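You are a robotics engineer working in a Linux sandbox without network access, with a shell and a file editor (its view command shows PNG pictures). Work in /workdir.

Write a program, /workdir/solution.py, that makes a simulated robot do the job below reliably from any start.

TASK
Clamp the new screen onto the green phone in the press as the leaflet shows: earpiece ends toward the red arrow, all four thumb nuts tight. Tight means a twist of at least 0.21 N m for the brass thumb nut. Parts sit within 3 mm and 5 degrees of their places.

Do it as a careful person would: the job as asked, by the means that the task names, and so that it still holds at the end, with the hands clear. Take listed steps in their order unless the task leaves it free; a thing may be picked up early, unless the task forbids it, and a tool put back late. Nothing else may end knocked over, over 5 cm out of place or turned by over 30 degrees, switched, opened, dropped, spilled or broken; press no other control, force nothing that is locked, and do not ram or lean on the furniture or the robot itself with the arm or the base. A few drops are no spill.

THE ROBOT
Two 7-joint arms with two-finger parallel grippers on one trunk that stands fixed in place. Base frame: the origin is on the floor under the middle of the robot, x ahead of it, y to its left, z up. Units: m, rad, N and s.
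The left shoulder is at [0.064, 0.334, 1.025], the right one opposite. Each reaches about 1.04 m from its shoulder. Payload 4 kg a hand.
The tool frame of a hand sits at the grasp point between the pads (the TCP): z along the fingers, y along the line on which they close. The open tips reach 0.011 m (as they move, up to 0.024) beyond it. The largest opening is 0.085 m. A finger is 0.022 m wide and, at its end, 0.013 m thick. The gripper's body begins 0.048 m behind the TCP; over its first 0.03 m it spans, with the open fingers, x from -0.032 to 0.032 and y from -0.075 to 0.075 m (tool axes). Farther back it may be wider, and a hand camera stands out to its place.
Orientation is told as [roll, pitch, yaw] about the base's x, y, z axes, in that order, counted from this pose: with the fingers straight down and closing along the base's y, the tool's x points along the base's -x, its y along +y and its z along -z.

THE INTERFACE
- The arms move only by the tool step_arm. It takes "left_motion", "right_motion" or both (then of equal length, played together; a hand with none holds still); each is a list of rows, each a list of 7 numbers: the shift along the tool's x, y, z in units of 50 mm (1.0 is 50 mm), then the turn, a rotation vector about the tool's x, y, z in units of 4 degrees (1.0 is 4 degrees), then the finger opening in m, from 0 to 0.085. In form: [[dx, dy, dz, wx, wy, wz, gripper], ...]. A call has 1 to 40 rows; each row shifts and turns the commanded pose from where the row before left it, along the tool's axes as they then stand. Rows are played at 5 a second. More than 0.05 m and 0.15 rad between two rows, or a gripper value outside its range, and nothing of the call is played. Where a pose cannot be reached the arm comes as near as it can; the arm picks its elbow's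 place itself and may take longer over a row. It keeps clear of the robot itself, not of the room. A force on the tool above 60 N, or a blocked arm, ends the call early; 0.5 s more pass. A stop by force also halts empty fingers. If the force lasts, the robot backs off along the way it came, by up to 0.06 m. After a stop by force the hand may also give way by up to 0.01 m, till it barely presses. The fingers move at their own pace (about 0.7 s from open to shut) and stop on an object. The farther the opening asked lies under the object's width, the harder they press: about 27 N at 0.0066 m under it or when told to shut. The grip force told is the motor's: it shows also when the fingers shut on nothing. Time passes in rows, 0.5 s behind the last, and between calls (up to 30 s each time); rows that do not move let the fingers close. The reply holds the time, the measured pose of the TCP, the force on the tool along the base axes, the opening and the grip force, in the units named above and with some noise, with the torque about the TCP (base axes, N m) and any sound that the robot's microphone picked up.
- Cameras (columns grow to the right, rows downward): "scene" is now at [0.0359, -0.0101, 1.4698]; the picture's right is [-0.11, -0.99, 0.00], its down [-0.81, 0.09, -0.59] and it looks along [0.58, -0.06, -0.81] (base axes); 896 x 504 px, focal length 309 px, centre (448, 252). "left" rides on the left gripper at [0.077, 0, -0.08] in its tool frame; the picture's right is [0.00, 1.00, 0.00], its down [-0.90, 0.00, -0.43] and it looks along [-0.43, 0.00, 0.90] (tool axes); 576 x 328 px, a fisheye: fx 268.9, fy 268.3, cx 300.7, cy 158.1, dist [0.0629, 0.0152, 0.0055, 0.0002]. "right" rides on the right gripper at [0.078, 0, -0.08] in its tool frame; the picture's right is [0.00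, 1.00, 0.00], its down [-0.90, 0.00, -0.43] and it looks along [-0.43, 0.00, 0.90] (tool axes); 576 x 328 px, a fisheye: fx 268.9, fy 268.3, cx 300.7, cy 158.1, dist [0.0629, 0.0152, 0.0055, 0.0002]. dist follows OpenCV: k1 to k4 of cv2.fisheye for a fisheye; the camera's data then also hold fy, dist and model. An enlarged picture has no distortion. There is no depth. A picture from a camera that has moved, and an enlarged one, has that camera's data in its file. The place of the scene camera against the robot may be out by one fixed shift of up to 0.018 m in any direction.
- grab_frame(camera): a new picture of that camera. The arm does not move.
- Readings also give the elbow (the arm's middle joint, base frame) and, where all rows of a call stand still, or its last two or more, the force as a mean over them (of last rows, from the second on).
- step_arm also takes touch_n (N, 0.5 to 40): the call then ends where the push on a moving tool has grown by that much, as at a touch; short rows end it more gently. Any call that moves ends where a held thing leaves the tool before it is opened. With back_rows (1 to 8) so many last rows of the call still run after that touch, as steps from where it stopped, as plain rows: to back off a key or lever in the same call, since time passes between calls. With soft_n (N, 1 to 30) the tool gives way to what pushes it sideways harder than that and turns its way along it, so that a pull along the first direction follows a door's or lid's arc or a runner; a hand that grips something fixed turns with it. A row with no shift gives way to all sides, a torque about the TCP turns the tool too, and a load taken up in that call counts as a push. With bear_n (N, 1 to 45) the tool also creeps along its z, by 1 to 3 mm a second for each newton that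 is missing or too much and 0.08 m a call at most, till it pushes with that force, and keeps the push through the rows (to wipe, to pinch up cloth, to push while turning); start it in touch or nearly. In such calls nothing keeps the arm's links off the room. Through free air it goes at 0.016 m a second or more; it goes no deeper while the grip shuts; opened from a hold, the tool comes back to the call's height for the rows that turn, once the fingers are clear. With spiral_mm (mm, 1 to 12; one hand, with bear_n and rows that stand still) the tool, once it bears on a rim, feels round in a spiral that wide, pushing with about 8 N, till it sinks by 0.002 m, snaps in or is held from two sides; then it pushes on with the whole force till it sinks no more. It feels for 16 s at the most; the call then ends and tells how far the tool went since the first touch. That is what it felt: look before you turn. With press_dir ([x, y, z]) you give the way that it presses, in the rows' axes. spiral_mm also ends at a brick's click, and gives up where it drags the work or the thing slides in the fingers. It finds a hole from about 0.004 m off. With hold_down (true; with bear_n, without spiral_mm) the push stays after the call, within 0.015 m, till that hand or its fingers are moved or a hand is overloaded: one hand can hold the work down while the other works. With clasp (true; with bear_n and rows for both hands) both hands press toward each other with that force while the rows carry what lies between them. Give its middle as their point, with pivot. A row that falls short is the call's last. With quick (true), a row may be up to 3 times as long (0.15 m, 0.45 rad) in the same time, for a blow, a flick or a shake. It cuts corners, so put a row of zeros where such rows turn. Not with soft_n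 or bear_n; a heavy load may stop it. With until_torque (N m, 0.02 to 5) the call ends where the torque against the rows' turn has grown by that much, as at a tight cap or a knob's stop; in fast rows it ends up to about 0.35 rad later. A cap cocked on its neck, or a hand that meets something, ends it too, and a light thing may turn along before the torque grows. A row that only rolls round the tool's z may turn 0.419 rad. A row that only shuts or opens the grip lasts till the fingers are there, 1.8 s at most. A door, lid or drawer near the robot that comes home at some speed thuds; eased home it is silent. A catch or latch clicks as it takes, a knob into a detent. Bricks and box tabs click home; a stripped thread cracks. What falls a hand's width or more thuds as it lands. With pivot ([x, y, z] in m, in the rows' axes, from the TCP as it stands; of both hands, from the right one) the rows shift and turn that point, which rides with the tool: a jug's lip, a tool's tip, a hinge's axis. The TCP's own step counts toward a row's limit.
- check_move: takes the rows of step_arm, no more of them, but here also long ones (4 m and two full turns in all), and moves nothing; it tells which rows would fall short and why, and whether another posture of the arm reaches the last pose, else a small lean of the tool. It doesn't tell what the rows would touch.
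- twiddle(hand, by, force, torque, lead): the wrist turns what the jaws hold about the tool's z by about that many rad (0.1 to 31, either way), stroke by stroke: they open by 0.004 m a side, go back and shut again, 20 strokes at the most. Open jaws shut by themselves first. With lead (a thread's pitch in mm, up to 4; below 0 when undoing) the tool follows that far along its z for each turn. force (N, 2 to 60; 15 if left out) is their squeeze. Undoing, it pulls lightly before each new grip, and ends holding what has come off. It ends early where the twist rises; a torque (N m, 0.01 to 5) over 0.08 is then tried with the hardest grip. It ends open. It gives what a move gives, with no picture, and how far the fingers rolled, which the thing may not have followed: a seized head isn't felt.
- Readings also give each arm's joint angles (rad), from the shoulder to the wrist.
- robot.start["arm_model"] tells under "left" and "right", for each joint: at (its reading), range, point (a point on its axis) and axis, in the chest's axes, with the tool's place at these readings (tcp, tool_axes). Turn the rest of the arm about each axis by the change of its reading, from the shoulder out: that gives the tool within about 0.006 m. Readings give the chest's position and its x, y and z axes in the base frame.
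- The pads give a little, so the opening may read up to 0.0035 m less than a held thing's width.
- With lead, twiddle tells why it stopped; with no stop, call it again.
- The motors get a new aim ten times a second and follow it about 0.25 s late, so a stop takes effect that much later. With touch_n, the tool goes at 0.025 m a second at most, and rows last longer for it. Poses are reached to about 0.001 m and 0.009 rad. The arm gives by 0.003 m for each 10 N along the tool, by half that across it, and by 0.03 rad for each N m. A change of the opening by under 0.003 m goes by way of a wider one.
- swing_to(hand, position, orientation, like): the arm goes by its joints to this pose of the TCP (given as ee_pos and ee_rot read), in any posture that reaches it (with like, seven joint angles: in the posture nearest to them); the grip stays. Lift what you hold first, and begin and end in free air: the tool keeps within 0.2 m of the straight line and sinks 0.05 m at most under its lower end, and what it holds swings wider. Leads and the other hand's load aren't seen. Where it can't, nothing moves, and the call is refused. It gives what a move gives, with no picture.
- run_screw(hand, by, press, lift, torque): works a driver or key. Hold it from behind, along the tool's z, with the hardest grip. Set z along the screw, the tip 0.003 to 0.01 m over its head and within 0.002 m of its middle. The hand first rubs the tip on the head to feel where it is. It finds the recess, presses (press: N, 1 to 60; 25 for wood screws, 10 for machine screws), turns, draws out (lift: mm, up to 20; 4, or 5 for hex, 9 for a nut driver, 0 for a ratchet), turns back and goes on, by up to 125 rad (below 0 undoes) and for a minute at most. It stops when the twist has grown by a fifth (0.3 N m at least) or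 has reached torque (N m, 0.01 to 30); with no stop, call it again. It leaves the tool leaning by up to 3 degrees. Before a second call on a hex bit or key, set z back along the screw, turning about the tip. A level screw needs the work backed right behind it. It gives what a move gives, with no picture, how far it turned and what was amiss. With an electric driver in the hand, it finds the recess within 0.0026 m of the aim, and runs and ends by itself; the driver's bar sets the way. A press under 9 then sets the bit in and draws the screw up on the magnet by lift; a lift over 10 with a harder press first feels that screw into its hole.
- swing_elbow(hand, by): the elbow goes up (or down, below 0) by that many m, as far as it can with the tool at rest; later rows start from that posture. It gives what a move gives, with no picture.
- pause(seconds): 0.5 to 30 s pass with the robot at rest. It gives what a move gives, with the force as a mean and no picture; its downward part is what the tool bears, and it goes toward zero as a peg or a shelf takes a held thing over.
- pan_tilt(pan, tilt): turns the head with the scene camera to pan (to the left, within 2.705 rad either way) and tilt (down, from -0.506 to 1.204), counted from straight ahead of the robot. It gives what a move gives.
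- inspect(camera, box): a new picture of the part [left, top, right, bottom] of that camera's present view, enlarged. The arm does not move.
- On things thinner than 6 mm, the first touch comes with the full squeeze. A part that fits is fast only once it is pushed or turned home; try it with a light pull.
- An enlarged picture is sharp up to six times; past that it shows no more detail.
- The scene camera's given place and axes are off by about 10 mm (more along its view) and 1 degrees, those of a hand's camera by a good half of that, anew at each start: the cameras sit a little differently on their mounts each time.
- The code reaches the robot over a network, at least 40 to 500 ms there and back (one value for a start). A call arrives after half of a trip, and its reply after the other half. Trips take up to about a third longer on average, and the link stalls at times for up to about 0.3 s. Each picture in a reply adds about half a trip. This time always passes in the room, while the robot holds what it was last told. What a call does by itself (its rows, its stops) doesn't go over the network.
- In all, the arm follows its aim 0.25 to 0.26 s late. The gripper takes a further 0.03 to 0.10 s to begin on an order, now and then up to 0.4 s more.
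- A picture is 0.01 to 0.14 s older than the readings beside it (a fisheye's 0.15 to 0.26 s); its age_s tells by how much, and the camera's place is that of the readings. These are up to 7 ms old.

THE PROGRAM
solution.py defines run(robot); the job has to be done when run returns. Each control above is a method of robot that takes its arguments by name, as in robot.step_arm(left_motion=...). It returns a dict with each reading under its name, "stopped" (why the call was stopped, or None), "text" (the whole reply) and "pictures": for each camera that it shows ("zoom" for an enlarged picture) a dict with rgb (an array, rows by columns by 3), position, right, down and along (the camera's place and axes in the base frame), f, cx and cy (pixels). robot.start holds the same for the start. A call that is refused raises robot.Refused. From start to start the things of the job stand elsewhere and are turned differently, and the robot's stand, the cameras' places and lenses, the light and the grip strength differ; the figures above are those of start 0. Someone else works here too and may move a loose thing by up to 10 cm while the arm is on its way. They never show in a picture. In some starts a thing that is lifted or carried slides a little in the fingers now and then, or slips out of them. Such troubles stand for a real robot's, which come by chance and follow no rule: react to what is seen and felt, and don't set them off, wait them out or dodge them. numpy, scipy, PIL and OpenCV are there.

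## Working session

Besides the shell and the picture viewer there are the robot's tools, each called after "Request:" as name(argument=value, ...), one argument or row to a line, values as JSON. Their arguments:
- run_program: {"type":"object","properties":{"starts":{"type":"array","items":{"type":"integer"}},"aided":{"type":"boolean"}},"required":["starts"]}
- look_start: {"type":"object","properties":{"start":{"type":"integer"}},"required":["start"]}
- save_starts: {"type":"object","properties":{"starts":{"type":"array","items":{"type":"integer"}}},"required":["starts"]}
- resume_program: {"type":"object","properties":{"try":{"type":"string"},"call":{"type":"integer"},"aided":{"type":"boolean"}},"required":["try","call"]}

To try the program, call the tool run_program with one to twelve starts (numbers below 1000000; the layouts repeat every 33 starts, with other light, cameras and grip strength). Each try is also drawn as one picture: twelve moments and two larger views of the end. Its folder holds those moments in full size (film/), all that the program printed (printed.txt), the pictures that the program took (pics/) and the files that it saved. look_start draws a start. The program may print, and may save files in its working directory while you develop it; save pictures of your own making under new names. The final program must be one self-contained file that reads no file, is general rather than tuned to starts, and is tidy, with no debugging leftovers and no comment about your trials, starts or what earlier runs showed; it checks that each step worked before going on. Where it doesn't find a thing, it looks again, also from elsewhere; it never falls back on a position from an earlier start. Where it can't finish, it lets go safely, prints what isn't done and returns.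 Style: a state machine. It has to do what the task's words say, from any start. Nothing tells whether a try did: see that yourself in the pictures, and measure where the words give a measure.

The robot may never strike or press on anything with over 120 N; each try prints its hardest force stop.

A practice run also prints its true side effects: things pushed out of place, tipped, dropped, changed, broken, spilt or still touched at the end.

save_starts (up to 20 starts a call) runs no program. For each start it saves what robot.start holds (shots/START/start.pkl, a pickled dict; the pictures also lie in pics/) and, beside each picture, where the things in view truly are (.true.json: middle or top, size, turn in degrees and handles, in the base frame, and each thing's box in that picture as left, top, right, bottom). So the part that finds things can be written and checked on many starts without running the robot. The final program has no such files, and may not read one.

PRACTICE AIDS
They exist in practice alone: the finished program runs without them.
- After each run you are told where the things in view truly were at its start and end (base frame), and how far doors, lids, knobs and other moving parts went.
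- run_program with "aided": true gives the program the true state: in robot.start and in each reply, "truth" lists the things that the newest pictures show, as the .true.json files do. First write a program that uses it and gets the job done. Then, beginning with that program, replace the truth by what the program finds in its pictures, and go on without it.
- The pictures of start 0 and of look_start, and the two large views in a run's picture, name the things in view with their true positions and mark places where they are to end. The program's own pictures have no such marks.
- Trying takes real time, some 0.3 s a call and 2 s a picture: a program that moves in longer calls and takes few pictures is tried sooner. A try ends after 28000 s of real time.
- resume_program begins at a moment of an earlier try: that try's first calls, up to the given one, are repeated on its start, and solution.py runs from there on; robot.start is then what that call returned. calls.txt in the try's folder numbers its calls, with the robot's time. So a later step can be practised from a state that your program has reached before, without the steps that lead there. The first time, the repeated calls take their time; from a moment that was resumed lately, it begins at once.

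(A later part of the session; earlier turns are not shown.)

```bash
cd /workdir/dev && cat 35_kinds.py 40_survey.py 45_bench.py
```

```text
# ---------------------------------------------------------------- the things of the job

def four(x, y):
    return [(x, y), (-x, -y), (x, -y), (-x, y)]


class Hold:
    """Where fingers take a part, in mm: its width there, how far off its middle they may be, the top of
    the faces that they press on, how high their tips should be, and the least of those faces that will do."""

    def __init__(self, width, offset, top, tips, least):
        self.width, self.offset, self.top, self.tips, self.least = np.array([width, offset, top, tips, least]) * MM


class Kind:
    """What one sort of thing is like, in its own frame: the origin under its middle, x along it, z up.

    blocks:  its shape, as boxes (x, y, half length, half width, top), the whole footprint first.
    patches: its looks from above, as (colour class, weight, x, y, half length, half width, rim);
             with a rim, the patch is the band of that width round the box.
    alike:   the turn, in degrees, after which it looks the same (0: it is round).
    hold:    how a loose one is gripped; lean: how far, in rad, it is apt to lie out of level.
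    sure:    the share of its outline that must be seen for a close look to count.
    """

    def __init__(self, name, blocks, patches, outlines, alike, hold=None, lean=1e-5, sure=0.65):
        self.name, self.outlines, self.alike = name, outlines, alike
        self.hold, self.lean, self.sure = hold, lean, sure
        self.blocks = np.array(blocks, float) * MM
        self.patches = [(colour, weight, *(np.array(box) * MM)) for colour, weight, *box in patches]
        self.half, self.height = self.blocks[0, 2:4], self.blocks[:, 4].max()
        self.slab = bool(hold and hold.offset)


PRESS_FLOOR = 12 * MM
STUDS = np.array(four(56, 48)) * MM
STUD_TOP = PRESS_FLOOR + 36.6 * MM

PRESS = Kind(
    "press",
    [(0, 0, 94, 65, 12)] + [(x, y, 7, 7, 32) for x, y in four(56, 48)] + [(x, y, 4, 4, 49) for x, y in four(56, 48)]
    + [(x, y, 3, 10, 27) for x, y in four(64, 26)] + [(x, y, 10, 3, 27) for x, y in four(57, 33)],
    [("dark", 0.4, 0, 0, 92, 63, 0), ("grey", 0.6, 0, 0, 92, 63, 0), ("red", 0.2, 78, 0, 5, 8, 0),
     ("grey", -0.7, 0, 0, 102, 73, 15)],
    [Outline(*rectangle(0.0945, 0.0656, PRESS_FLOOR, 0.008, spacing=0.008), "warm", -1, wall=PRESS_FLOOR),
     Outline(*circles(four(0.084, 0.055), 0.00323, PRESS_FLOOR + 0.001), "light", 1, fine=True),
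     Outline(*polygon([(0.0892, 0), (0.073, 0.01317), (0.073, -0.01317)], PRESS_FLOOR, 0.002), "red", 1, fine=True),
     Outline(*rectangle(0.0056, 0.0351, PRESS_FLOOR, 0.0015, (-0.08105, 0), 0.005), "light", 1, fine=True),
     Outline(*circles(STUDS, 0.007, PRESS_FLOOR + 0.020), "light", 1, fine=True),
     Outline(*circles(STUDS, 0.003, STUD_TOP, 8), "light", 1, fine=True)],
    alike=360)

RACK = Kind(
    "rack",
    [(0, 0, 148, 90, 3)] + [(x, y, 3.5, 23, 11) for x, y in four(34, 46) + four(114, 46)],
    [("blue", 1.3, 0, 0, 148, 90, 0), ("blue", -2.0, 0, 0, 150, 92, 20)],
    [Outline(*rectangle(0.1478, 0.0898, 0.003, 0.008, spacing=0.010), "blue", 1, wall=0.003)],
    alike=180)

PAD = Kind(
    "pad",
    [(0, 0, 60.5, 29.5, 5)],
    [("orange", 1.0, 0, 0, 58, 27, 0), ("orange", -0.6, 0, 0, 64, 33, 10)],
    [Outline(*rectangle(0.0605, 0.0295, 0.0047, 0.005), "red", 1, wall=0.0035)],
    alike=180, hold=Hold(59, 24, 4.7, -1.5, 2.6), lean=0.15)

PHONE = Kind(
    "phone",
    [(0, 0, 60.5, 29.5, 9)],
    [("pale", 0.4, 41, 0, 14, 24, 0), ("pale", 0.2, -47, 10, 9, 14, 0), ("pale", -0.4, -5, 0, 24, 17, 0),
     ("grey", 0.3, -5, 0, 28, 25, 0), ("orange", 0.15, -42, -13, 5, 6, 0), ("pale", -0.6, 0, 0, 64, 33, 10)],
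    [Outline(*rectangle(0.05843, 0.02745, 0.0078, 0.005, spacing=0.006), "light", 1),
     Outline(*rectangle(0.02894, 0.02116, 0.0077, 0.002, (-0.00486, 0)), "light", -1),
     Outline(*rectangle(0.0060, 0.0073, 0.0077, 0.0015, (-0.04224, -0.0132)), "warm", 1, fine=True),
     Outline(*circles([(0.05196, -0.0159)], 0.002, 0.0078, 8), "light", -1, fine=True)],
    alike=360, hold=Hold(59, 24, 9, 1.5, 3.5), lean=0.15)

SCREEN = Kind(
    "screen",
    [(0, 0, 58.8, 27.9, 3.2)],
    [("pale", 0.3, 52, 0, 6, 25, 0), ("pale", 0.3, -52, 0, 6, 25, 0), ("dark", 0.4, 0, 0, 42, 22, 0),
     ("grey", 0.2, 0, 0, 56, 26, 0), ("pale", -0.6, 0, 0, 62, 31, 10)],
    [Outline(*rectangle(0.05827, 0.02774, 0.0032, 0.005, spacing=0.006), "light", 1, wall=0.0003),
     Outline(*rectangle(0.04531, 0.02533, 0.0032, 0.002, (-0.0004, 0), 0.005), "light", -1),
     Outline(*rectangle(0.00132, 0.00775, 0.0032, 0.001, (0.05154, 0), 0.002), "light", -1, fine=True),
     Outline(*circles([(0.05154, -0.016)], 0.0016, 0.0032, 8), "light", -1, fine=True)],
    alike=360, hold=Hold(55.8, 24, 3.2, -2.0, 1.9), lean=0.15)

PLATE = Kind(
    "plate",
    [(0, 0, 70, 61, 7), (0, 0, 26, 9, 34)],
    [("dark", 0.6, 0, 0, 23, 6, 0), ("dark", -0.8, 0, 0, 36, 22, 12), ("glass", 0.5, 0, 0, 36, 22, 34),
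     ("glass", -0.3, 0, 0, 74, 65, 10)],
    [Outline(*rectangle(0.0701, 0.0611, 0.007, 0.004, spacing=0.006), "untinted", -1, wall=0.007),
     Outline(*rectangle(0.02577, 0.0088, 0.0317, 0.004, spacing=0.003), "light", -1, wall=0.024),
     Outline(*circles(STUDS, 0.0048, 0.0), "untinted", 1, wall=-0.007, fine=True)],
    alike=180, hold=Hold(17.5, 0, 32, 11, 12), lean=0.05, sure=0.42)

KNURL, COLLAR = np.array([(13.5, 5.2, 15.2), (7.5, 0, 5.2)]) * MM      # a nut's two bodies: radius, bottom, top
NUT_MIDDLE = KNURL[1:].mean() * UP

NUT = Kind(
    "nut",
    [(0, 0, 14, 14, 15)],
    [("brass", 1.1, 0, 0, 4, 4, 7), ("brass", -1.0, 0, 0, 19, 19, 7)],
    [Drum(KNURL, COLLAR, 40, "warm", 1, rough=0.0005), Drum(COLLAR, KNURL, 20, "warm", 1),
     Outline(*circles([(0, 0)], 0.0039, KNURL[2], 20), "light", -1, face=1, fine=True),
     Outline(*circles([(0, 0)], 0.0039, 0.0, 16), "light", -1, face=-1, fine=True),
     Outline(*circles([(0, 0)], COLLAR[0], 0.0, 16), "light", 1, face=-1, fine=True)],
    alike=0, hold=Hold(27.5, 0, 15, 3, 5), lean=0.02)


def nut_poses(middle, tips=(0, 180, 90, 155, 25), step=30):
    """The poses of a nut round this middle, tipped by these angles in all directions."""
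    turns = [turn("ZY", (yaw, tip)) for tip in tips for yaw in range(0, 360, step if tip % 180 else 360)]
    return [Pose(middle - R @ NUT_MIDDLE, R) for R in turns]


class Thing:
    """One thing of some kind, where it was last seen."""

    def __init__(self, kind, pose):
        self.kind, self.outlines = kind, kind.outlines
        self.match, self.matches = 0.0, []
        self.covers = []
        self.inspected = False
        self.twist = 0.0
        self.expect(pose)

    def expect(self, pose, shift=0.05, lift=None, lean=None, yaw=0.3):
        """Starts the next fit from this pose, trusting it to about these amounts."""
        self.pose = self.expected = pose
        lift = lift or (0.0003 + 0.06 * self.kind.lean)
        lean = lean or self.kind.lean
        self.doubt = np.array([shift, shift, lift, lean, lean, yaw if self.kind.alike else lean])

    def pin(self):
        """Holds it where it is in the fits to come."""
        self.expected, self.doubt = self.pose, FIXED

    def footprint(self, z=0.0, margin=0.0, spacing=0.01):
        """Points all over it at this height of its own."""
        x, y = (np.linspace(-h - margin, h + margin, 2 + int(2 * h / spacing)) for h in self.kind.half)
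        return self.pose.to_outer(corners(x, y, [z]))

    def offset_from(self, place):
        """The step from the place to it, leaving out turns after which it looks the same."""
        period = self.kind.alike or 1e-6
        alike = period * np.round(wrap(self.pose.yaw - place.yaw) / period)
        return Pose(place.p, place.R @ turn("z", alike)).step_to(self.pose)

    def hull(self, margin=0.0):
        x, y = ((-h - margin, h + margin) for h in self.kind.half)
        return self.pose.to_outer(corners(x, y, (0, self.kind.height)))

# ---------------------------------------------------------------- finding things on the bench

class Chart:
    """A level grid over the bench."""
    LOW, HIGH = np.array([0.20, -0.80]), np.array([1.05, 0.40])

    def __init__(self, cell):
        self.cell = cell
        self.x, self.y = (np.arange(low, high, cell) for low, high in zip(self.LOW, self.HIGH))
        self.shape = len(self.x), len(self.y)

    def points(self, z):
        return corners(self.x, self.y, [z]).reshape(*self.shape, 3)

    def index(self, points):
        cells = np.round((np.asarray(points)[..., :2] - self.LOW) / self.cell).astype(int)
        return np.clip(cells[..., 0], 0, self.shape[0] - 1), np.clip(cells[..., 1], 0, self.shape[1] - 1)

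    def region(self, points):
        mask = np.zeros(self.shape, np.uint8)
        cells = (points[:, 1::-1] - self.LOW[::-1]) / self.cell
        cv2.fillConvexPoly(mask, cv2.convexHull(np.round(16 * cells).astype(np.int32)), 1, shift=4)
        return mask > 0


COARSE, FINE = Chart(2.5 * MM), Chart(1 * MM)


def ramp(values, none, full):
    return np.clip((values - none) / (full - none), 0, 1)


def balance(view, level):
    """Sets the camera's gains by the bench, the commonest strong warm colour in the picture."""
    view.eye.gain = np.ones(3)
    colours, seen = view.from_above(COARSE.points(level))
    colours = colours[seen & (colours.min(axis=2) > 15)]
    tints = np.log(colours[:, [0, 2]] / colours[:, 1:2])
    counts, reds, blues = np.histogram2d(*tints.T, bins=80, range=[(-0.8, 0.8), (-1.1, 0.5)])
    counts = cv2.GaussianBlur(counts, (0, 0), 1.0)
    peaks = np.argwhere((counts == cv2.dilate(counts, np.ones((5, 5)))) & (counts > 0.25 * counts.max()))
    red, blue = min(peaks, key=lambda peak: peak[1] - 0.3 * peak[0])
    bench = np.abs(tints - (reds[red] + 0.01, blues[blue] + 0.01)).max(axis=1) < 0.04
    view.eye.gain = BENCH_COLOUR / np.median(colours[bench], axis=0)


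def colour_classes(views, level):
    """Maps of how much each spot of the bench looks orange, blue, brass and so on."""
    maps, seen = [], []
    for view in views:
        colours, shown = view.from_above(COARSE.points(level + 6 * MM))
        logs = np.log((cv2.blur(colours, (2, 2), anchor=(0, 0)) + 4) / (BENCH_COLOUR + 4)).astype(np.float32)
        red, blue, light = logs[..., 0] - logs[..., 1], logs[..., 2] - logs[..., 1], logs[..., 1]
        grey = ramp(blue, 0.12, 0.24) * ramp(red, -0.5, -0.35) * ramp(red, 0.25, 0.1)
        maps.append({
            "orange": ramp(red, 0.12, 0.26) * ramp(blue, 0.05, -0.1),
            "blue": ramp(red, -0.3, -0.5) * ramp(blue, 0.2, 0.4),
            "red": ramp(red, 0.3, 0.5) * ramp(blue, -0.1, 0.1),
            "brass": ramp(blue, -0.15, -0.45) * ramp(red, 0.6, 0.45),
            "glass": ramp(blue, 0.04, 0.11) * ramp(red, -0.45, -0.3) * ramp(light, -0.7, -0.5),
            "grey": grey,
            "pale": grey * ramp(light, -0.1, 0.15),
            "dark": grey * ramp(light, -0.1, -0.35),
            "bench": ramp(np.hypot(red, blue), 0.14, 0.09) * ramp(light, -0.9, -0.7),
            "light": light,
        })
        seen.append(shown)
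    classes = {"seen": np.any(seen, axis=0)}
    for name in maps[0]:
        layers = np.array([layer[name] for layer in maps]) * seen
        mean = layers.sum(axis=0) / np.maximum(np.sum(seen, axis=0), 1)
        classes[name] = (layers.max(axis=0) if name in ("brass", "bench") else mean).astype(np.float32)
    return classes


def likely_places(kind, classes, level, count):
    """The best few (likeness, pose) for this kind of thing."""
    reach = int(np.hypot(*kind.half) / COARSE.cell) + 12
    offsets = corners(*[np.arange(-reach, reach + 1) * COARSE.cell] * 2, [0]).reshape(2 * reach + 1, -1, 3)
    yaws = np.arange(0, max(kind.alike, 1), 7.5)
    likeness = np.zeros((len(yaws), *COARSE.shape), np.float32)
    for layer, yaw in zip(likeness, yaws):
        inner, kernels = offsets @ turn("z", yaw), {}
        for colour, weight, x, y, half_x, half_y, rim in kind.patches:
            beyond = np.maximum(np.abs(inner[..., 0] - x) - half_x, np.abs(inner[..., 1] - y) - half_y)
            patch = ramp(beyond - rim, 1 * MM, -1 * MM) - (rim > 0) * ramp(beyond, 1 * MM, -1 * MM)
            kernels[colour] = kernels.get(colour, 0) + weight * patch / patch.sum()
        for colour, kernel in kernels.items():
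            layer += cv2.filter2D(classes[colour], -1, kernel.astype(np.float32), borderType=cv2.BORDER_CONSTANT)
    best, places = likeness.max(axis=0), []
    for _ in range(count):
        i, j = np.unravel_index(best.argmax(), best.shape)
        pose = Pose([COARSE.x[i], COARSE.y[j], level], turn("z", yaws[likeness[:, i, j].argmax()]))
        places.append((float(best[i, j]), pose))
        cv2.circle(best, (int(j), int(i)), int(1.5 * kind.half[1] / COARSE.cell), -1.0, -1)
    return places


def identify(kind, pose, views, covers=(), lift=None):
    """The thing of this kind near this pose, lying whichever way round and on whichever edge suits the pictures best."""
    views = [view for view in views if view.shows(Thing(kind, pose).footprint()).mean() > 0.7]
    best = Thing(kind, pose)
    for cant in (0, 15, -15) if kind.slab else (0,):
        if not views or best.match > 0.85 or cant and best.match < 0.45:
            break
        for yaw in (0, 180) if kind.alike == 360 else (0,):
            thing = Thing(kind, pose)
            thing.expect(Pose(pose.p, pose.R @ turn("x", cant) @ turn("z", yaw)), lift=lift)
            thing.covers = [cover for cover in covers if cover.pose.p[2] > pose.p[2]]
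            fit([thing], views, np.array([8, 8, 6, 6, 4, 4, 3, 3, 2, 2]) * MM, loose_views=False)
            thing.covers = []
            best = max(best, thing, key=lambda thing: thing.match)
    return best


def rummage(kind, near, views):
    """The thing of this kind round this point on the bench, even if it has fallen on others and lies high or askew."""
    view = min(views, key=lambda view: np.linalg.norm(view.camera.p - near))
    leads = []
    for yaw in np.arange(0, min(max(kind.alike, 1), 180), 7.5):
        for tilt in (0, -20, 20) if kind.alike else (0,):
            lead = Thing(kind, Pose(near, turn("z", yaw) @ turn("y", tilt)))
            leads.append((search(lead, view, 0.02 + kind.half[0], lifts=(0.005, 0.022, 0.04)), lead.pose))
    leads.sort(key=lambda lead: -lead[0])
    return max((identify(kind, pose, views, lift=0.02) for _, pose in leads[:4]), key=lambda thing: thing.match)


def fixture_in(view, kind, near):
    """The press or the rack as one picture alone shows it, with the camera where it is now believed to sit."""
    fixture = Thing(kind, near)
    search(fixture, view, 35 * MM, lifts=np.arange(-24, 25, 4) * MM, yaws=(-2, -1, 0, 1, 2))
    fixture.expect(fixture.pose, lift=0.02, lean=0.02)
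    fit([fixture], [view], CLOSE_FIT[2:], loose_views=False)
    return fixture


def calibrate(fixture, views):
    """Finds the camera's mount, and the fixture as far as it is in doubt, from several pictures of it."""
    eye = views[0].eye
    sightings = [(view, fixture_in(view, fixture.kind, fixture.pose)) for view in views]
    sightings = [(view.tool, view.camera.inverse() @ seen.pose) for view, seen in sightings if seen.match > 0.5]
    if len(sightings) < 2:
        return False

    def misfit(x):
        mount, pose = LENS.nudged(x[:6]), fixture.expected.nudged(x[6:] * fixture.doubt)
        gaps = [pose.step_to(tool @ mount @ seen) / ([MM] * 3 + [0.01] * 3) for tool, seen in sightings]
        return np.concatenate([*gaps, x[:6] / MOUNT_DOUBT, x[6:]])

    x = least_squares(misfit, np.zeros(12), loss="soft_l1").x
    eye.mount, fixture.pose = LENS.nudged(x[:6]), fixture.expected.nudged(x[6:] * fixture.doubt)
    fit([fixture], views, np.array([3, 2, 2, 1.5, 1, 1, 1]) * MM, loose_mount=True)
    return np.sum(fixture.matches > 0.55) >= max(2, len(views) - 1)

# ---------------------------------------------------------------- what is known of the bench

LEAFLET_ORDER = [PAD, PHONE, SCREEN, PAD, PLATE, NUT, NUT, NUT, NUT]
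RISE = {PAD: 5 * MM, PHONE: 7 * MM, SCREEN: 3.2 * MM, PLATE: 7 * MM}    # from a part's seat to the next one's
LEAFLET_SLOPE = 2.5         # a leaflet leans back at least this much: rise over run
NUT_SEAT = PRESS_FLOOR + sum(RISE[kind] for kind in LEAFLET_ORDER if kind is not NUT)


class Relief:
    """The heights of all that stands on the bench, for testing where a hand can be."""

    def __init__(self, bench, without=()):
        self.heights = (bench.level + bench.clutter).astype(np.float32)
        for thing in bench.things():
            if not any(thing is other for other in without):
                for x, y, half_x, half_y, top in thing.kind.blocks:
                    self.add_face(thing.pose.to_outer(corners((x - half_x, x + half_x), (y - half_y, y + half_y), [top])),
                                  thing.pose.R[:, 2])
        self.widened = {}

    def add_face(self, face, normal):
        i, j = np.nonzero(FINE.region(face))
        z = face[0, 2] - ((FINE.x[i] - face[0, 0]) * normal[0] + (FINE.y[j] - face[0, 1]) * normal[1]) / normal[2]
        self.heights[i, j] = np.maximum(self.heights[i, j], z)

    def under(self, points):
        return self.heights[FINE.index(points)]

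    def depth(self, points, margin=1):
        """How deep the deepest of these points lies in things made `margin` mm wider (below 0: how clear)."""
        if margin not in self.widened:
            disc = cv2.getStructuringElement(cv2.MORPH_ELLIPSE, (2 * margin + 1, 2 * margin + 1))
            self.widened[margin] = cv2.dilate(self.heights, disc)
        return np.max(self.widened[margin][FINE.index(points)] - points[..., 2], axis=-1)

    def flat_spots(self, half_x, half_y):
        """The middles of all level patches of this size."""
        window = np.ones((2 * int(half_x / FINE.cell) + 1, 2 * int(half_y / FINE.cell) + 1))
        top, bottom = cv2.dilate(self.heights, window), cv2.erode(self.heights, window)
        i, j = 5 * np.array(np.nonzero(((top - bottom < 0.5 * MM) & (top > 0.0) & (top < 2.0))[::5, ::5]))
        return np.c_[FINE.x[i], FINE.y[j], top[i, j]]


class Bench:
    """The press, the rack, the loose parts, those already put in, and all else that is in the way."""

    def __init__(self, press):
        self.press, self.rack = press, None
        self.loose, self.stack = [], []
        self.lost = []          # loose parts that are no longer where they were last known to be
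        self.wall = -np.inf
        self.margin = 1         # mm that the fingers keep from other things; more once they have met one
        self.tried = []         # where the finger tips have been set to slide a part
        self.clutter = np.zeros(FINE.shape)

    @property
    def level(self):
        return self.press.pose.p[2]

    def things(self):
        return [self.press, *filter(None, [self.rack]), *self.stack, *self.loose]

    def seat(self):
        """Where the next part of the leaflet belongs; for a nut, where it meets its stud."""
        kind = LEAFLET_ORDER[len(self.stack)]
        if kind is SCREEN:
            return self.stack[-1].pose @ Pose(RISE[PHONE] * UP)
        if kind is NUT:
            return self.press.pose @ Pose([*STUDS[sum(part.kind is NUT for part in self.stack)], STUD_TOP])
        return self.press.pose @ Pose((PRESS_FLOOR + sum(RISE[part.kind] for part in self.stack)) * UP)

    def is_seat(self, pose):
        return np.linalg.norm(pose.p - self.seat().p) < MM

    def settle(self, part):
        """Sets the part right down on what is under it, which tells its height better than a picture does."""
        sunk = Relief(self, without=[part]).depth(part.footprint(margin=-1 * MM, spacing=0.002), 0)
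        part.pose = part.pose.shifted(sunk * (abs(sunk) < 3 * MM) * UP)

    def in_the_way(self, part):
        """The loose parts that lie on this one, or where it and the fingers are to go."""
        room = {PLATE: (0.073, 0.063), NUT: (0.0, 0.0)}.get(part.kind, (0.066, 0.048))

        def overlaps(other, pose, half):
            return np.any(np.all(np.abs(pose.to_inner(other.footprint(spacing=0.004))[:, :2]) < half, axis=1))

        return [other for other in self.loose if other is not part and (
            overlaps(other, self.press.pose, room)
            or overlaps(other, part.pose, part.kind.half - 3 * MM) and other.pose.p[2] > part.pose.p[2])]

    def survey(self, views):
        classes = colour_classes(views, self.level)
        if not self.rack:
            likeness, pose = likely_places(RACK, classes, self.level, 1)[0]
            self.rack = identify(RACK, pose, views) if likeness > 0.5 else None
        earlier = self.lost + self.loose
        self.loose, self.lost, self.clutter = [], [], np.zeros(FINE.shape)
        wanted = LEAFLET_ORDER[len(self.stack):]
        for kind in dict.fromkeys(wanted):
            traces = [thing for thing in earlier if thing.kind is kind]
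            if not self.find(kind, wanted.count(kind), [trace.pose for trace in traces], classes, views):
                self.lost += [trace for trace in traces if self.is_new(trace)]
        self.chart_clutter(classes)
        for part in self.loose:
            self.settle(part)

    def is_new(self, thing):
        return all(np.linalg.norm((thing.pose.p - other.pose.p) * (1, 1, thing.kind.slab)) > 0.012
                   for other in self.stack + self.loose if other.kind is thing.kind)

    def find(self, kind, count, traces, classes, views):
        """Looks for so many more loose parts, where some were before and where the colours suit. Tells if it did."""
        relief = Relief(self)
        likely = likely_places(kind, classes, self.level, 3 * LEAFLET_ORDER.count(kind))
        leads = traces + [Pose([*pose.p[:2], np.median(relief.under(Thing(kind, pose).footprint())) + 0.02 * kind.lean],
                               pose.R) for likeness, pose in likely if likeness > 0.5]
        for thorough in (False, True):
            for lead in leads:
                if count and self.is_new(Thing(kind, lead)):
                    thing = (rummage(kind, [*lead.p[:2], self.level], views) if thorough
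                             else identify(kind, lead, views, self.loose))
                    if thing.match > kind.sure and self.is_new(thing):
                        self.loose.append(thing)
                        count -= 1
        return count == 0

    def chart_clutter(self, classes):
        """Finds the side wall, the bench's near edge, the leaflets at the back and whatever else lies about."""
        row, column = COARSE.index(self.press.pose.p)
        across = np.median(classes["light"][row - 50:row + 70], axis=0)
        crease = cv2.blur(across[None], (17, 1))[0] - across
        seen = cv2.erode(classes["seen"][row].astype(np.uint8)[None], np.ones((1, 21)))[0]
        crease = (crease * seen)[:column - 45]
        self.wall = COARSE.y[crease.argmax()] if crease.max() > 0.08 else -np.inf
        bare = classes["bench"] * ramp(classes["light"], -0.5, -0.2)
        along = bare[:row - 35, COARSE.y > self.wall].mean(axis=1)
        edge = COARSE.x[2 + np.argmax(along[4:] - along[:-4])]

        odd = classes["bench"] < 0.3
        odd[(COARSE.x < edge + 0.01)[:, None] | (COARSE.y < self.wall + 0.02)] = False
        for thing in self.things():
            odd[COARSE.region(thing.hull(margin=0.008 + 0.2 * thing.kind.height))] = False
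        odd = cv2.morphologyEx(odd.astype(np.uint8), cv2.MORPH_OPEN, np.ones((6, 6)))
        behind = (COARSE.x - COARSE.x[row])[:, None] * classes["seen"] * odd
        labels = cv2.connectedComponents((behind > 0.12).astype(np.uint8))[1]
        leaflets = np.logical_or.accumulate(np.isin(labels, labels[behind > 0.26]), axis=0)
        heights = np.minimum(0.025 * (odd | leaflets) + LEAFLET_SLOPE * COARSE.cell * leaflets.cumsum(axis=0), 0.28)
        self.clutter = heights[COARSE.index(FINE.points(0))]
        self.clutter[FINE.x < edge] = -2.0
        self.clutter[:, FINE.y < self.wall] = 2.0
```

```bash
cd /workdir/dev && cat 50_arm.py 55_plan.py
```

```text
# ---------------------------------------------------------------- the arms

UPPER_ARM, FOREARM, HAND_LENGTH = 0.4208, 0.3144, 0.3095
WIDE = 0.085
ELBOW_ROOM = 0.10


class Setback(Exception):
    """A step did not work out."""


def require(condition, complaint):
    if not condition:
        raise Setback(complaint)


def facing(yaw, pitch=0.0, roll=0.0):
    """Tool axes: fingers down and the camera behind them (toward the robot) at yaw 0."""
    return turn("z", yaw) @ turn("y", pitch) @ turn("x", roll) @ DOWNWARD


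class Chain:
    """The joints of one arm, for choosing postures with the elbow up."""

    def __init__(self, model, chest):
        self.at = np.array(model["at"])
        self.points = np.array(model["point"]) + chest
        self.axes = unit(np.array(model["axis"], float))
        self.limits = np.array(model["range"])
        self.tool = Pose(np.array(model["tcp"]) + chest, np.array(model["tool_axes"]).T)
        self.shoulder = np.r_[self.points[0, :2], self.points[1, 2]]

    def forward(self, angles):
        frame, points, axes = Pose(), [], []
        turns = spin(self.axes * (angles - self.at)[:, None])
        for point, axis, R in zip(self.points, self.axes, turns):
            points.append(frame.to_outer(point))
            axes.append(frame.R @ axis)
            frame = frame @ Pose(point - R @ point, R)
        return frame @ self.tool, np.array(points), np.array(axes)

    def solve(self, goal, seed, swivel):
        angles = np.array(seed, float)
        for _ in range(60):
            tool, points, axes = self.forward(angles)
            error = np.r_[tool.step_to(goal), swivel - angles[2]]
            if np.abs(error).max() < 5e-4:
                return angles
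            jacobian = np.vstack([np.cross(axes, tool.p - points).T, axes.T, np.eye(7)[2]])
            step = jacobian.T @ np.linalg.solve(jacobian @ jacobian.T + 1e-4 * np.eye(7), error)
            angles += step * min(1.0, 0.5 / np.abs(step).max())
        return None

    def stretch(self, p, R):
        """The share of the arm's full length that these tool poses take."""
        return np.linalg.norm(p - HAND_LENGTH * R[..., 2] - self.shoulder, axis=-1) / (UPPER_ARM + FOREARM)

    def posture(self, goals, wall=-np.inf):
        """Joint angles for the first goal from which the others follow, the elbow off the wall; or None."""
        toward = goals[0].p - self.shoulder
        seed = [np.arctan2(toward[1], toward[0]) * self.axes[0, 2], 0.6, 0, 1.3, 0, 1.2, 0]
        for swivel in (0.0, 0.35, -0.35, 0.7, -0.7):
            path = [self.solve(goals[0], seed, swivel)]
            if path[0] is None:
                return None
            path[0][6] = np.radians(wrap(np.degrees(path[0][6])))
            for goal in goals[1:]:
                if path[-1] is not None:
                    path.append(self.solve(goal, path[-1], swivel))
            if (path[-1] is not None and self.forward(path[0])[1][3, 1] > wall + ELBOW_ROOM
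                    and np.all((path > self.limits[:, 0] + 0.1) & (path < self.limits[:, 1] - 0.1))):
                return path[0]
        return None


class Arm:
    """One arm, its gripper and its camera. It keeps track of the commanded pose."""

    def __init__(self, robot, name):
        self.robot, self.name = robot, name
        self.reply = robot.start
        self.chain = Chain(robot.start["arm_model"][name], np.array(robot.start["chest position"]))
        self.lens = robot.start["pictures"][name]
        self.eye = Eye()
        self.aim = self.measured
        self.opening = WIDE

    def reading(self, what):
        return self.reply[f"{self.name}_{what}"]

    @property
    def measured(self):
        return Pose(self.reading("ee_pos"), Rotation.from_euler("xyz", self.reading("ee_rot")).as_matrix() @ DOWNWARD)

    @property
    def joints(self):
        return np.array(self.reading("joint angles"))

    @property
    def width(self):
        return self.reading("gripper_width")

    def rows(self, start, goal, pace):
        step = start.step_to(goal)
        count = int(max(1, np.ceil(np.linalg.norm(step[:3]) / pace), np.ceil(np.linalg.norm(step[3:]) / 0.12)))
        rows = []
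        for i in range(count):
            R = start.nudged(step * i / count).R
            rows.append([*(R.T @ step[:3] / count / 0.05), *(np.degrees(R.T @ step[3:] / count) / 4), self.opening])
        return rows

    def play(self, rows, **options):
        rows = [[float(value) for value in row] for row in rows]
        for first in range(0, len(rows), 40):
            self.reply = self.robot.step_arm(**{f"{self.name}_motion": rows[first:first + 40]}, **options)
            if self.reply["stopped"]:
                return False
        return True

    def still(self, count):
        return [[0, 0, 0, 0, 0, 0, self.opening]] * count

    def move(self, *goals, pace=0.04, rest=1, **options):
        """Straight lines through the goals. Tells whether the last one was reached."""
        lines = list(zip([self.aim, *goals], goals))
        rows = [row for start, goal in lines for row in self.rows(start, goal, pace)]
        arrived = self.play(rows + self.still(rest), **options) and "out of reach" not in self.reply["text"]
        self.aim = goals[-1] if arrived else self.stopped_on(lines)
        return arrived

    def stopped_on(self, lines):
        """The commanded pose after a stop: it lies on the lines, as far along as the tool got."""
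        lever = np.array([1, 1, 1, 0.1, 0.1, 0.1])
        aim, least = self.measured, 4 * MM
        for start, goal in lines:
            line, gone = start.step_to(goal) * lever, start.step_to(self.measured) * lever
            along = line * np.clip(gone @ line / max(line @ line, 1e-12), 0, 1)
            if np.linalg.norm(gone - along) <= least:
                aim, least = start.nudged(along / lever), np.linalg.norm(gone - along)
        return aim

    def bear(self, *goals, force):
        """Goes through the goals while pressing straight down."""
        self.move(*goals, pace=0.003, bear_n=force, press_dir=(self.aim.R.T @ -UP).tolist())
        self.aim = self.aim.shifted((self.measured.p[2] - self.aim.p[2]) * UP)

    def twiddle(self, by, lead, torque):
        """Screws down what lies between the fingers. Tells the twist at which it stopped (0: it did not)."""
        self.reply = self.robot.twiddle(hand=self.name, by=float(by), lead=lead / MM, torque=torque)
        self.aim, self.opening = self.measured, min(self.width, WIDE)
        why = self.reply["stopped"] or ""
        told = re.search(r"about (\d+\.\d+) N m", why)
        return torque if "torque asked for" in why else float(told.group(1)) if told else 0.0

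    def swing(self, goal, like=None):
        """Goes to the goal by the joints. Tells whether the arm can."""
        like = self.chain.posture([goal]) if like is None else like
        if like is None:
            return False
        angles = Rotation.from_matrix(goal.R @ DOWNWARD).as_euler("xyz")
        try:
            self.reply = self.robot.swing_to(hand=self.name, position=goal.p.tolist(),
                                             orientation=angles.tolist(), like=like.tolist())
        except self.robot.Refused:
            return False
        self.aim = self.measured if self.reply["stopped"] else goal
        require(not self.reply["stopped"], self.reply["stopped"])
        return True

    def grip(self, opening):
        self.opening = opening
        self.play(self.still(1))

    def look(self, points):
        """An enlarged picture that takes in these points."""
        inner = (self.aim @ self.eye.mount).to_inner(points)
        across = np.hypot(inner[:, 0], inner[:, 1])
        angle = np.arctan2(across, inner[:, 2])
        bent = angle * np.polyval([*self.lens["dist"][::-1], 1.0], angle ** 2)
        pixels = inner[:, :2] * (self.lens["f"] * bent / np.maximum(across, 1e-9))[:, None]
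        pixels += (self.lens["cx"], self.lens["cy"])
        height, width = self.lens["rgb"].shape[:2]
        low = np.clip(pixels.min(0), 0, (width - 40, height - 40))
        high = np.clip(pixels.max(0), low + 40, (width, height))
        return self.enlarge([*low, *high])

    def enlarge(self, box):
        picture = self.robot.inspect(camera=self.name, box=[int(v) for v in box])["pictures"]["zoom"]
        axes = Rotation.from_matrix(np.array([picture["right"], picture["down"], picture["along"]]).T).as_matrix()
        by_camera = Pose(picture["position"], axes) @ LENS.inverse()
        tool = by_camera.nudged(by_camera.step_to(self.measured) / 2)
        tool = tool.shifted(0.4 * (self.aim.p - tool.p))
        return View(picture, tool, self.eye, self.width)


def viewpoint(target, distance, R, below=0.0):
    """The tool pose with axes R whose camera has the target this far ahead (and `below` rad down)."""
    camera = R @ LENS.R
    place = np.array(target) - distance * (camera @ (0, np.sin(below), np.cos(below)))
    return Pose(place - R @ LENS.p, R)


# ---------------------------------------------------------------- choosing grasps and ways

CRUISE = 0.068          # finger tips and loads travel this high over the bench, above the studs
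GIVE = 1.0 * MM         # finger tips may be aimed this far into what a part lies on
ROOMY = 10              # mm that the rest of the hand keeps from things
FULL_STRETCH = 0.988
SHUT = 0.004            # the opening for looking, feeling and sliding
RUN_UP = 3 * MM         # pushing fingers come down this far behind a part
LEANS = (0, 12, -12, 25, -25)


def finger_points(opening):
    """Points on the outside of the two fingers' ends, in the tool frame, for one or many openings."""
    side = np.vstack([corners(np.linspace(-11, 11, 5), (0, 4, 8, 12), [0])]
                     + [corners(np.linspace(-half, half, 5), [thick], [-back])
                        for back, half, thick in ((8, 11, 13), (20, 12, 15), (31, 14, 17))]) * MM
    opening = np.asarray(opening)[..., None]
    side = side + np.stack([0 * opening, opening / 2, tip_reach(opening)], axis=-1)
    return np.concatenate([side, side * (1, -1, 1)], axis=-2)


def hand_points():
    """Points on the knuckles, the gripper's body, the camera and the wrist, in the tool frame."""
    knuckles = corners((-16, 0, 16), (-62, -45, 45, 62), [-24])
    body = corners((-26, -9, 9, 26), np.linspace(-68, 68, 8), [-46])
    camera = corners((45, 62, 79, 96), (-20, 0, 20), (-62, -105))
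    wrist = [circles([(0, 0)], radius, z, 12)[0] for radius, z in ((36, -90), (44, -150), (46, -230), (50, -330))]
    return np.vstack([knuckles, body, camera, *wrist]) * MM


HAND = hand_points()


def carried(p, R, points):
    """Points given in many frames at once, in the base frame."""
    return p[:, None] + points @ R.transpose(0, 2, 1)


def over(pose, lowest, height):
    """The pose lifted straight up till a point now at `lowest` is at `height`."""
    return pose.shifted(max(height - lowest, 0.02) * UP)


class Grasp:
    """A way to get a part to a goal: the arm, its tool in the part's frame and the opening to come down with.

    The part is carried and let go in the pose `release`; or it is only pushed, or drawn under the finger tips.
    """

    def __init__(self, manner, arm, tool, opening, goal, release=None, cost=0.0):
        self.manner, self.arm, self.tool, self.opening = manner, arm, tool, opening
        self.goal, self.release, self.cost = goal, release, cost

    def at(self, pose):
        return pose @ self.tool

    def hover(self, pose, level):
        tool = self.at(pose)
        return over(tool, tool.to_outer(finger_points(self.opening))[:, 2].min(), level + CRUISE)


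def square_to(closing, upward):
    """The way out from between fingers that close along these lines, as near to `upward` as may be."""
    return unit(upward - closing * (closing @ upward)[..., None])


def ways_to_hold(part, relief, margin):
    """All tool poses in the part's frame in which the fingers get enough of it, with their openings and costs.

    A slab that lies canted may be taken with the hand more upright than itself, so that a finger reaches its low edge.
    """
    kind, hold = part.kind, part.kind.hold
    cant = np.degrees(np.arctan2(part.pose.R[2, 1], part.pose.R[2, 2]))
    options = np.array(np.meshgrid(
        (0, 180) if kind.alike else np.arange(0, 360, 15),
        (0, -10, 10, -18, 18) if kind.slab else [0],
        (0, -6, 6, -12, 12, -18, 18, -25, 25, -32, 32),
        np.unique(np.round([-3, 3, *np.linspace(0, -cant, 5)])) if kind.slab else (0, -6, 6, -12, 12),
        np.unique(np.linspace(-hold.offset, hold.offset, 7)),
        (2 * MM, 3.5 * MM) if kind.slab else (3 * MM, 6 * MM))).reshape(6, -1)
    yaw, skew, pitch, roll, offset, gap = options
    angles = np.c_[yaw + skew, np.where(yaw == 180, -roll, roll), pitch]
    R = Rotation.from_euler("ZXY", angles, degrees=True).as_matrix() @ DOWNWARD
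    first_touch = hold.width / np.cos(np.radians(skew)) + 0.022 * np.tan(np.radians(np.abs(skew)))
    opening, out = first_touch + 2 * gap, square_to(R[:, :, 1], UP)
    middle = (hold.top + hold.tips) / 2
    sunk = middle - hold.tips - 0.011 * np.abs(R[:, 2, 0]) + hold.width / 2 * np.abs(R[:, 2, 1])
    p = np.c_[offset, 0 * offset, middle + 0 * offset] - out * (sunk / out[:, 2])[:, None]
    p -= tip_reach(hold.width) * R[:, :, 2]

    world_R = part.pose.R @ R
    fingers = np.concatenate([finger_points(opening), finger_points(np.full_like(opening, hold.width))], axis=1)
    fingers = carried(part.pose.to_outer(p), world_R, fingers)
    held_up = np.maximum(relief.depth(fingers, margin), 0)
    cramped = ramp(relief.depth(fingers, margin + 2) - held_up, 1 * MM, 5 * MM)
    p += out * np.maximum(held_up - GIVE, 0)[:, None]
    bite = (hold.top - hold.tips - held_up - tip_reach(hold.width) + tip_reach(first_touch)
            - 0.003 * np.abs(R[:, 2, 0]))
    free = relief.depth(carried(part.pose.to_outer(p), world_R, HAND), ROOMY) < -4 * MM

    fussy = 4 if kind is SCREEN else 1
    cost = (16 * ramp(bite, hold.top - max(hold.tips, 0), 0) ** 2 + 0.5 * fussy * (pitch / 15) ** 2
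            + 0.1 * np.abs(roll) + fussy * (skew / 8) ** 2 + 0.5 * (offset / 0.02) ** 2
            + 0.5 * (gap == gap.min()) + 1.5 * cramped)
    good = free & (bite >= hold.least)
    return p[good], R[good], opening[good], cost[good]


def half_turn(tool, about):
    """Tool poses along half a turn clockwise round the upright through a point."""
    return [Pose(about, turn("z", -angle)) @ tool.shifted(-about) for angle in range(0, 181, 6)]


def on_stud(kind, goal, level):
    return kind is NUT and goal.p[2] > level + NUT_SEAT


def onward(kind, tool, goal, level):
    """The tool poses that follow on one another once a part is over its goal."""
    return half_turn(tool, goal.p)[::15] if on_stud(kind, goal, level) else [tool]


def plan_grasp(arms, part, goals, bench, worst=np.inf, without=()):
    """The best grasp that takes the part to one of the goals, given as (pose, extra cost); or None."""
    relief = Relief(bench, without=[part, *without])
    if relief.depth(part.footprint(part.kind.blocks[0, 4], margin=-3 * MM) + 1.5 * MM * UP) > 0:
        return None
    p, R, opening, cost = ways_to_hold(part, relief, bench.margin)
    fingers, choices = finger_points(opening), []
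    cant = np.arctan(R[:, 2, 1] / R[:, 1, 1]) if part.kind.slab else np.zeros(len(p))

    def unease(arm, world_p, world_R):
        stretch = arm.chain.stretch(world_p + 0.05 * UP, world_R)
        return np.where(stretch < FULL_STRETCH, ramp(stretch, 0.96, 1.0) + 0.1 * (1 - world_R[:, 0, 0]), np.inf)

    for goal, extra in goals:
        tipped = cant * (not bench.is_seat(goal))      # it is set down on its low edge, with the fingers level
        release_R = goal.R @ spin(np.outer(-tipped, (1, 0, 0)))
        release_p = goal.p + np.outer(part.kind.half[1] * np.abs(np.sin(tipped)), UP)
        world_p, world_R = carried(release_p, release_R, p[:, None])[:, 0], release_R @ R
        fits = ((cost < worst) & (np.abs(cant - tipped) < 0.06)
                & (relief.depth(carried(world_p, world_R, fingers)) < 4.5 * MM)
                & (relief.depth(carried(world_p, world_R, HAND), ROOMY) < -4 * MM))
        if on_stud(part.kind, goal, bench.level):
            fits &= R[:, 2, 2] < -0.9999
        for arm in arms:
            other_hand = (arm.name == "left") * (1 if extra or part.kind in (PAD, PHONE) else 6)
            total = np.where(fits, cost + extra + other_hand + unease(arm, world_p, world_R)
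                             + unease(arm, part.pose.to_outer(p), part.pose.R @ R), np.inf)
            choices += [Grasp("carry", arm, Pose(p[i], R[i]), opening[i], goal, Pose(release_p[i], release_R[i]), total[i])
                        for i in np.argsort(total)[:12] if np.isfinite(total[i])]
    for grasp in sorted(choices, key=lambda grasp: grasp.cost):
        paths = ([grasp.hover(part.pose, bench.level), grasp.at(part.pose)],
                 [grasp.hover(grasp.release, bench.level), *onward(part.kind, grasp.at(grasp.release), grasp.goal, bench.level)])
        if all(grasp.arm.chain.posture(path, bench.wall) is not None for path in paths):
            return grasp
    return None


def pushes(part, shift, relief):
    """Tool poses with shut fingers just behind the part, from which they can push it along; the surest first."""
    ahead, top, found = unit(shift), part.kind.blocks[0, 4], []
    rear = ((part.footprint() - part.pose.p) @ ahead).min() - RUN_UP
    heading = np.degrees(np.arctan2(ahead[1], ahead[0]))
    for pitch in LEANS:
        for aside in np.array([0, -8, 8, -16, 16]) * MM:
            for yaw in (0, 180, 90, 270):
                R = facing(heading + yaw, pitch)
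                tips = finger_points(SHUT) @ R.T
                front = (tips[tips[:, 2] < tips[:, 2].min() + 0.015] @ ahead).max()
                p = part.pose.p + (rear - front) * ahead + aside * np.cross(UP, ahead)
                swept = tips + p + np.linspace(0, shift + RUN_UP * ahead, 25)[:, None]
                p = p + max(relief.depth(swept).max(), part.pose.p[2] - (tips + p)[:, 2].min() - 0.01) * UP
                met = part.pose.to_inner(tips + p + (RUN_UP + 3 * MM) * ahead)
                bite = np.max((top - met[:, 2]) * np.all(np.abs(met[:, :2]) < part.kind.half, axis=1))
                if bite > 2 * MM:
                    found.append((min(round(bite / MM), 4), Pose(p, R)))
    return [tool for _, tool in sorted(found, key=lambda pair: -pair[0])]


def drags(part):
    """Tool poses with the finger tips on the middle of the part's top."""
    top = min(part.kind.height, part.kind.hold.top)
    for pitch in LEANS:
        for yaw in (0, 180, 90, 270, 45, 135, 225, 315):
            R = facing(yaw, pitch)
            yield part.pose @ Pose((top + 0.011 * abs(R[2, 0])) * UP - tip_reach(SHUT) * R[:, 2], R)


def plan_slide(manner, arms, part, shift, bench, tried=()):
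    """A way to push or draw the part along by this level shift that does not begin at a place tried; or None."""
    relief, goal = Relief(bench, without=[part]), part.pose.shifted(shift)
    for arm in arms:
        for tool in pushes(part, shift, relief) if manner == "push" else drags(part):
            slide = Grasp(manner, arm, part.pose.inverse() @ tool, SHUT, goal)
            path = [slide.hover(part.pose, bench.level), tool, slide.at(goal)]
            tips = tool.to_outer(tip_reach(SHUT) * UP)
            if (all(np.linalg.norm(tips - place) > 0.012 for place in tried)
                    and all(relief.depth(pose.to_outer(HAND), ROOMY) < -4 * MM
                            and relief.depth(pose.to_outer(finger_points(SHUT))) < GIVE for pose in path)
                    and arm.chain.posture(path, bench.wall) is not None):
                return slide
    return None


def plan_making_room(arms, part, goals, bench, worst):
    """The shortest slide after which the part can be gripped (with no `worst`: any slide at all); or None."""
    relief = Relief(bench, without=[part])
    underside = part.footprint(margin=-2 * MM, spacing=0.003)
    for distance in (0.015, 0.03, 0.055, 0.08):
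        for angle in range(0, 360, 45):
            shift = distance * turn("z", part.pose.yaw + angle)[:, 0]
            swept = np.vstack([underside + share * shift for share in np.linspace(0, 1, 9)])
            moved = Thing(part.kind, part.pose.shifted(shift))
            if (relief.depth(swept) < max(relief.depth(underside), 0) + 1.5 * MM
                    and relief.under(moved.footprint()).min() > bench.level - MM
                    and (not worst or plan_grasp(arms, moved, goals, bench, worst, without=[part]))):
                for manner in ("push", "drag"):
                    slide = plan_slide(manner, arms, part, shift, bench, bench.tried)
                    if slide:
                        return slide
    return None


def spare_places(part, bench):
    """A few level places near the press where the part may be put down and easily taken again."""
    relief, press = Relief(bench, without=[part]), bench.press.pose
    half_x, half_y = part.kind.half
    places = []
    for yaw, room in ((0, (half_x + 0.01, half_y + 0.018)), (90, (half_y + 0.018, half_x + 0.01))):
        places += [Pose(p, turn("z", yaw)) for p in relief.flat_spots(*room) if p[2] < bench.level + 5 * MM]
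    if bench.rack and part.kind.slab:
        slots = [bench.rack.pose @ Pose([x, y, RACK.height]) for x, y in four(0.074, 0.046)]
        places += [slot for slot in slots if relief.depth(Thing(part.kind, slot).footprint(margin=0.012, spacing=0.005)) < MM]
    chosen = []
    for place in sorted(places, key=lambda place: np.linalg.norm(place.p - press.p + (0.05, 0, 0))):
        if len(chosen) < 4 and all(np.linalg.norm(place.p - other.p) > 0.05 for other in chosen + [part.pose]):
            chosen.append(place)
    return [(Pose(place.p, place.R @ turn("z", yaw)), 3 + 4 * np.linalg.norm(place.p - press.p))
            for place in chosen for yaw in (0, 180)]


def way_is_clear(arm, postures, load, relief, wall):
    """Whether the hand, its load and the elbow clear everything while the joints turn from posture to posture."""
    fine = np.vstack([finger_points(arm.opening), load])
    for first, last in zip(postures, postures[1:]):
        depths = []
        for share in np.linspace(0, 1, 25):
            tool, joints, _ = arm.chain.forward(first + share * (last - first))
            depths.append(max(relief.depth(tool.to_outer(np.vstack([HAND, fine])), ROOMY),
                              wall + ELBOW_ROOM - 0.03 - joints[3, 1]))
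        leaving, arriving = np.minimum.accumulate(depths), np.minimum.accumulate(depths[::-1])[::-1]
        if np.any(depths > np.maximum(np.maximum(leaving, np.minimum(arriving, 0)) + 1.5 * MM, -0.012)):
            return False
    return True
```

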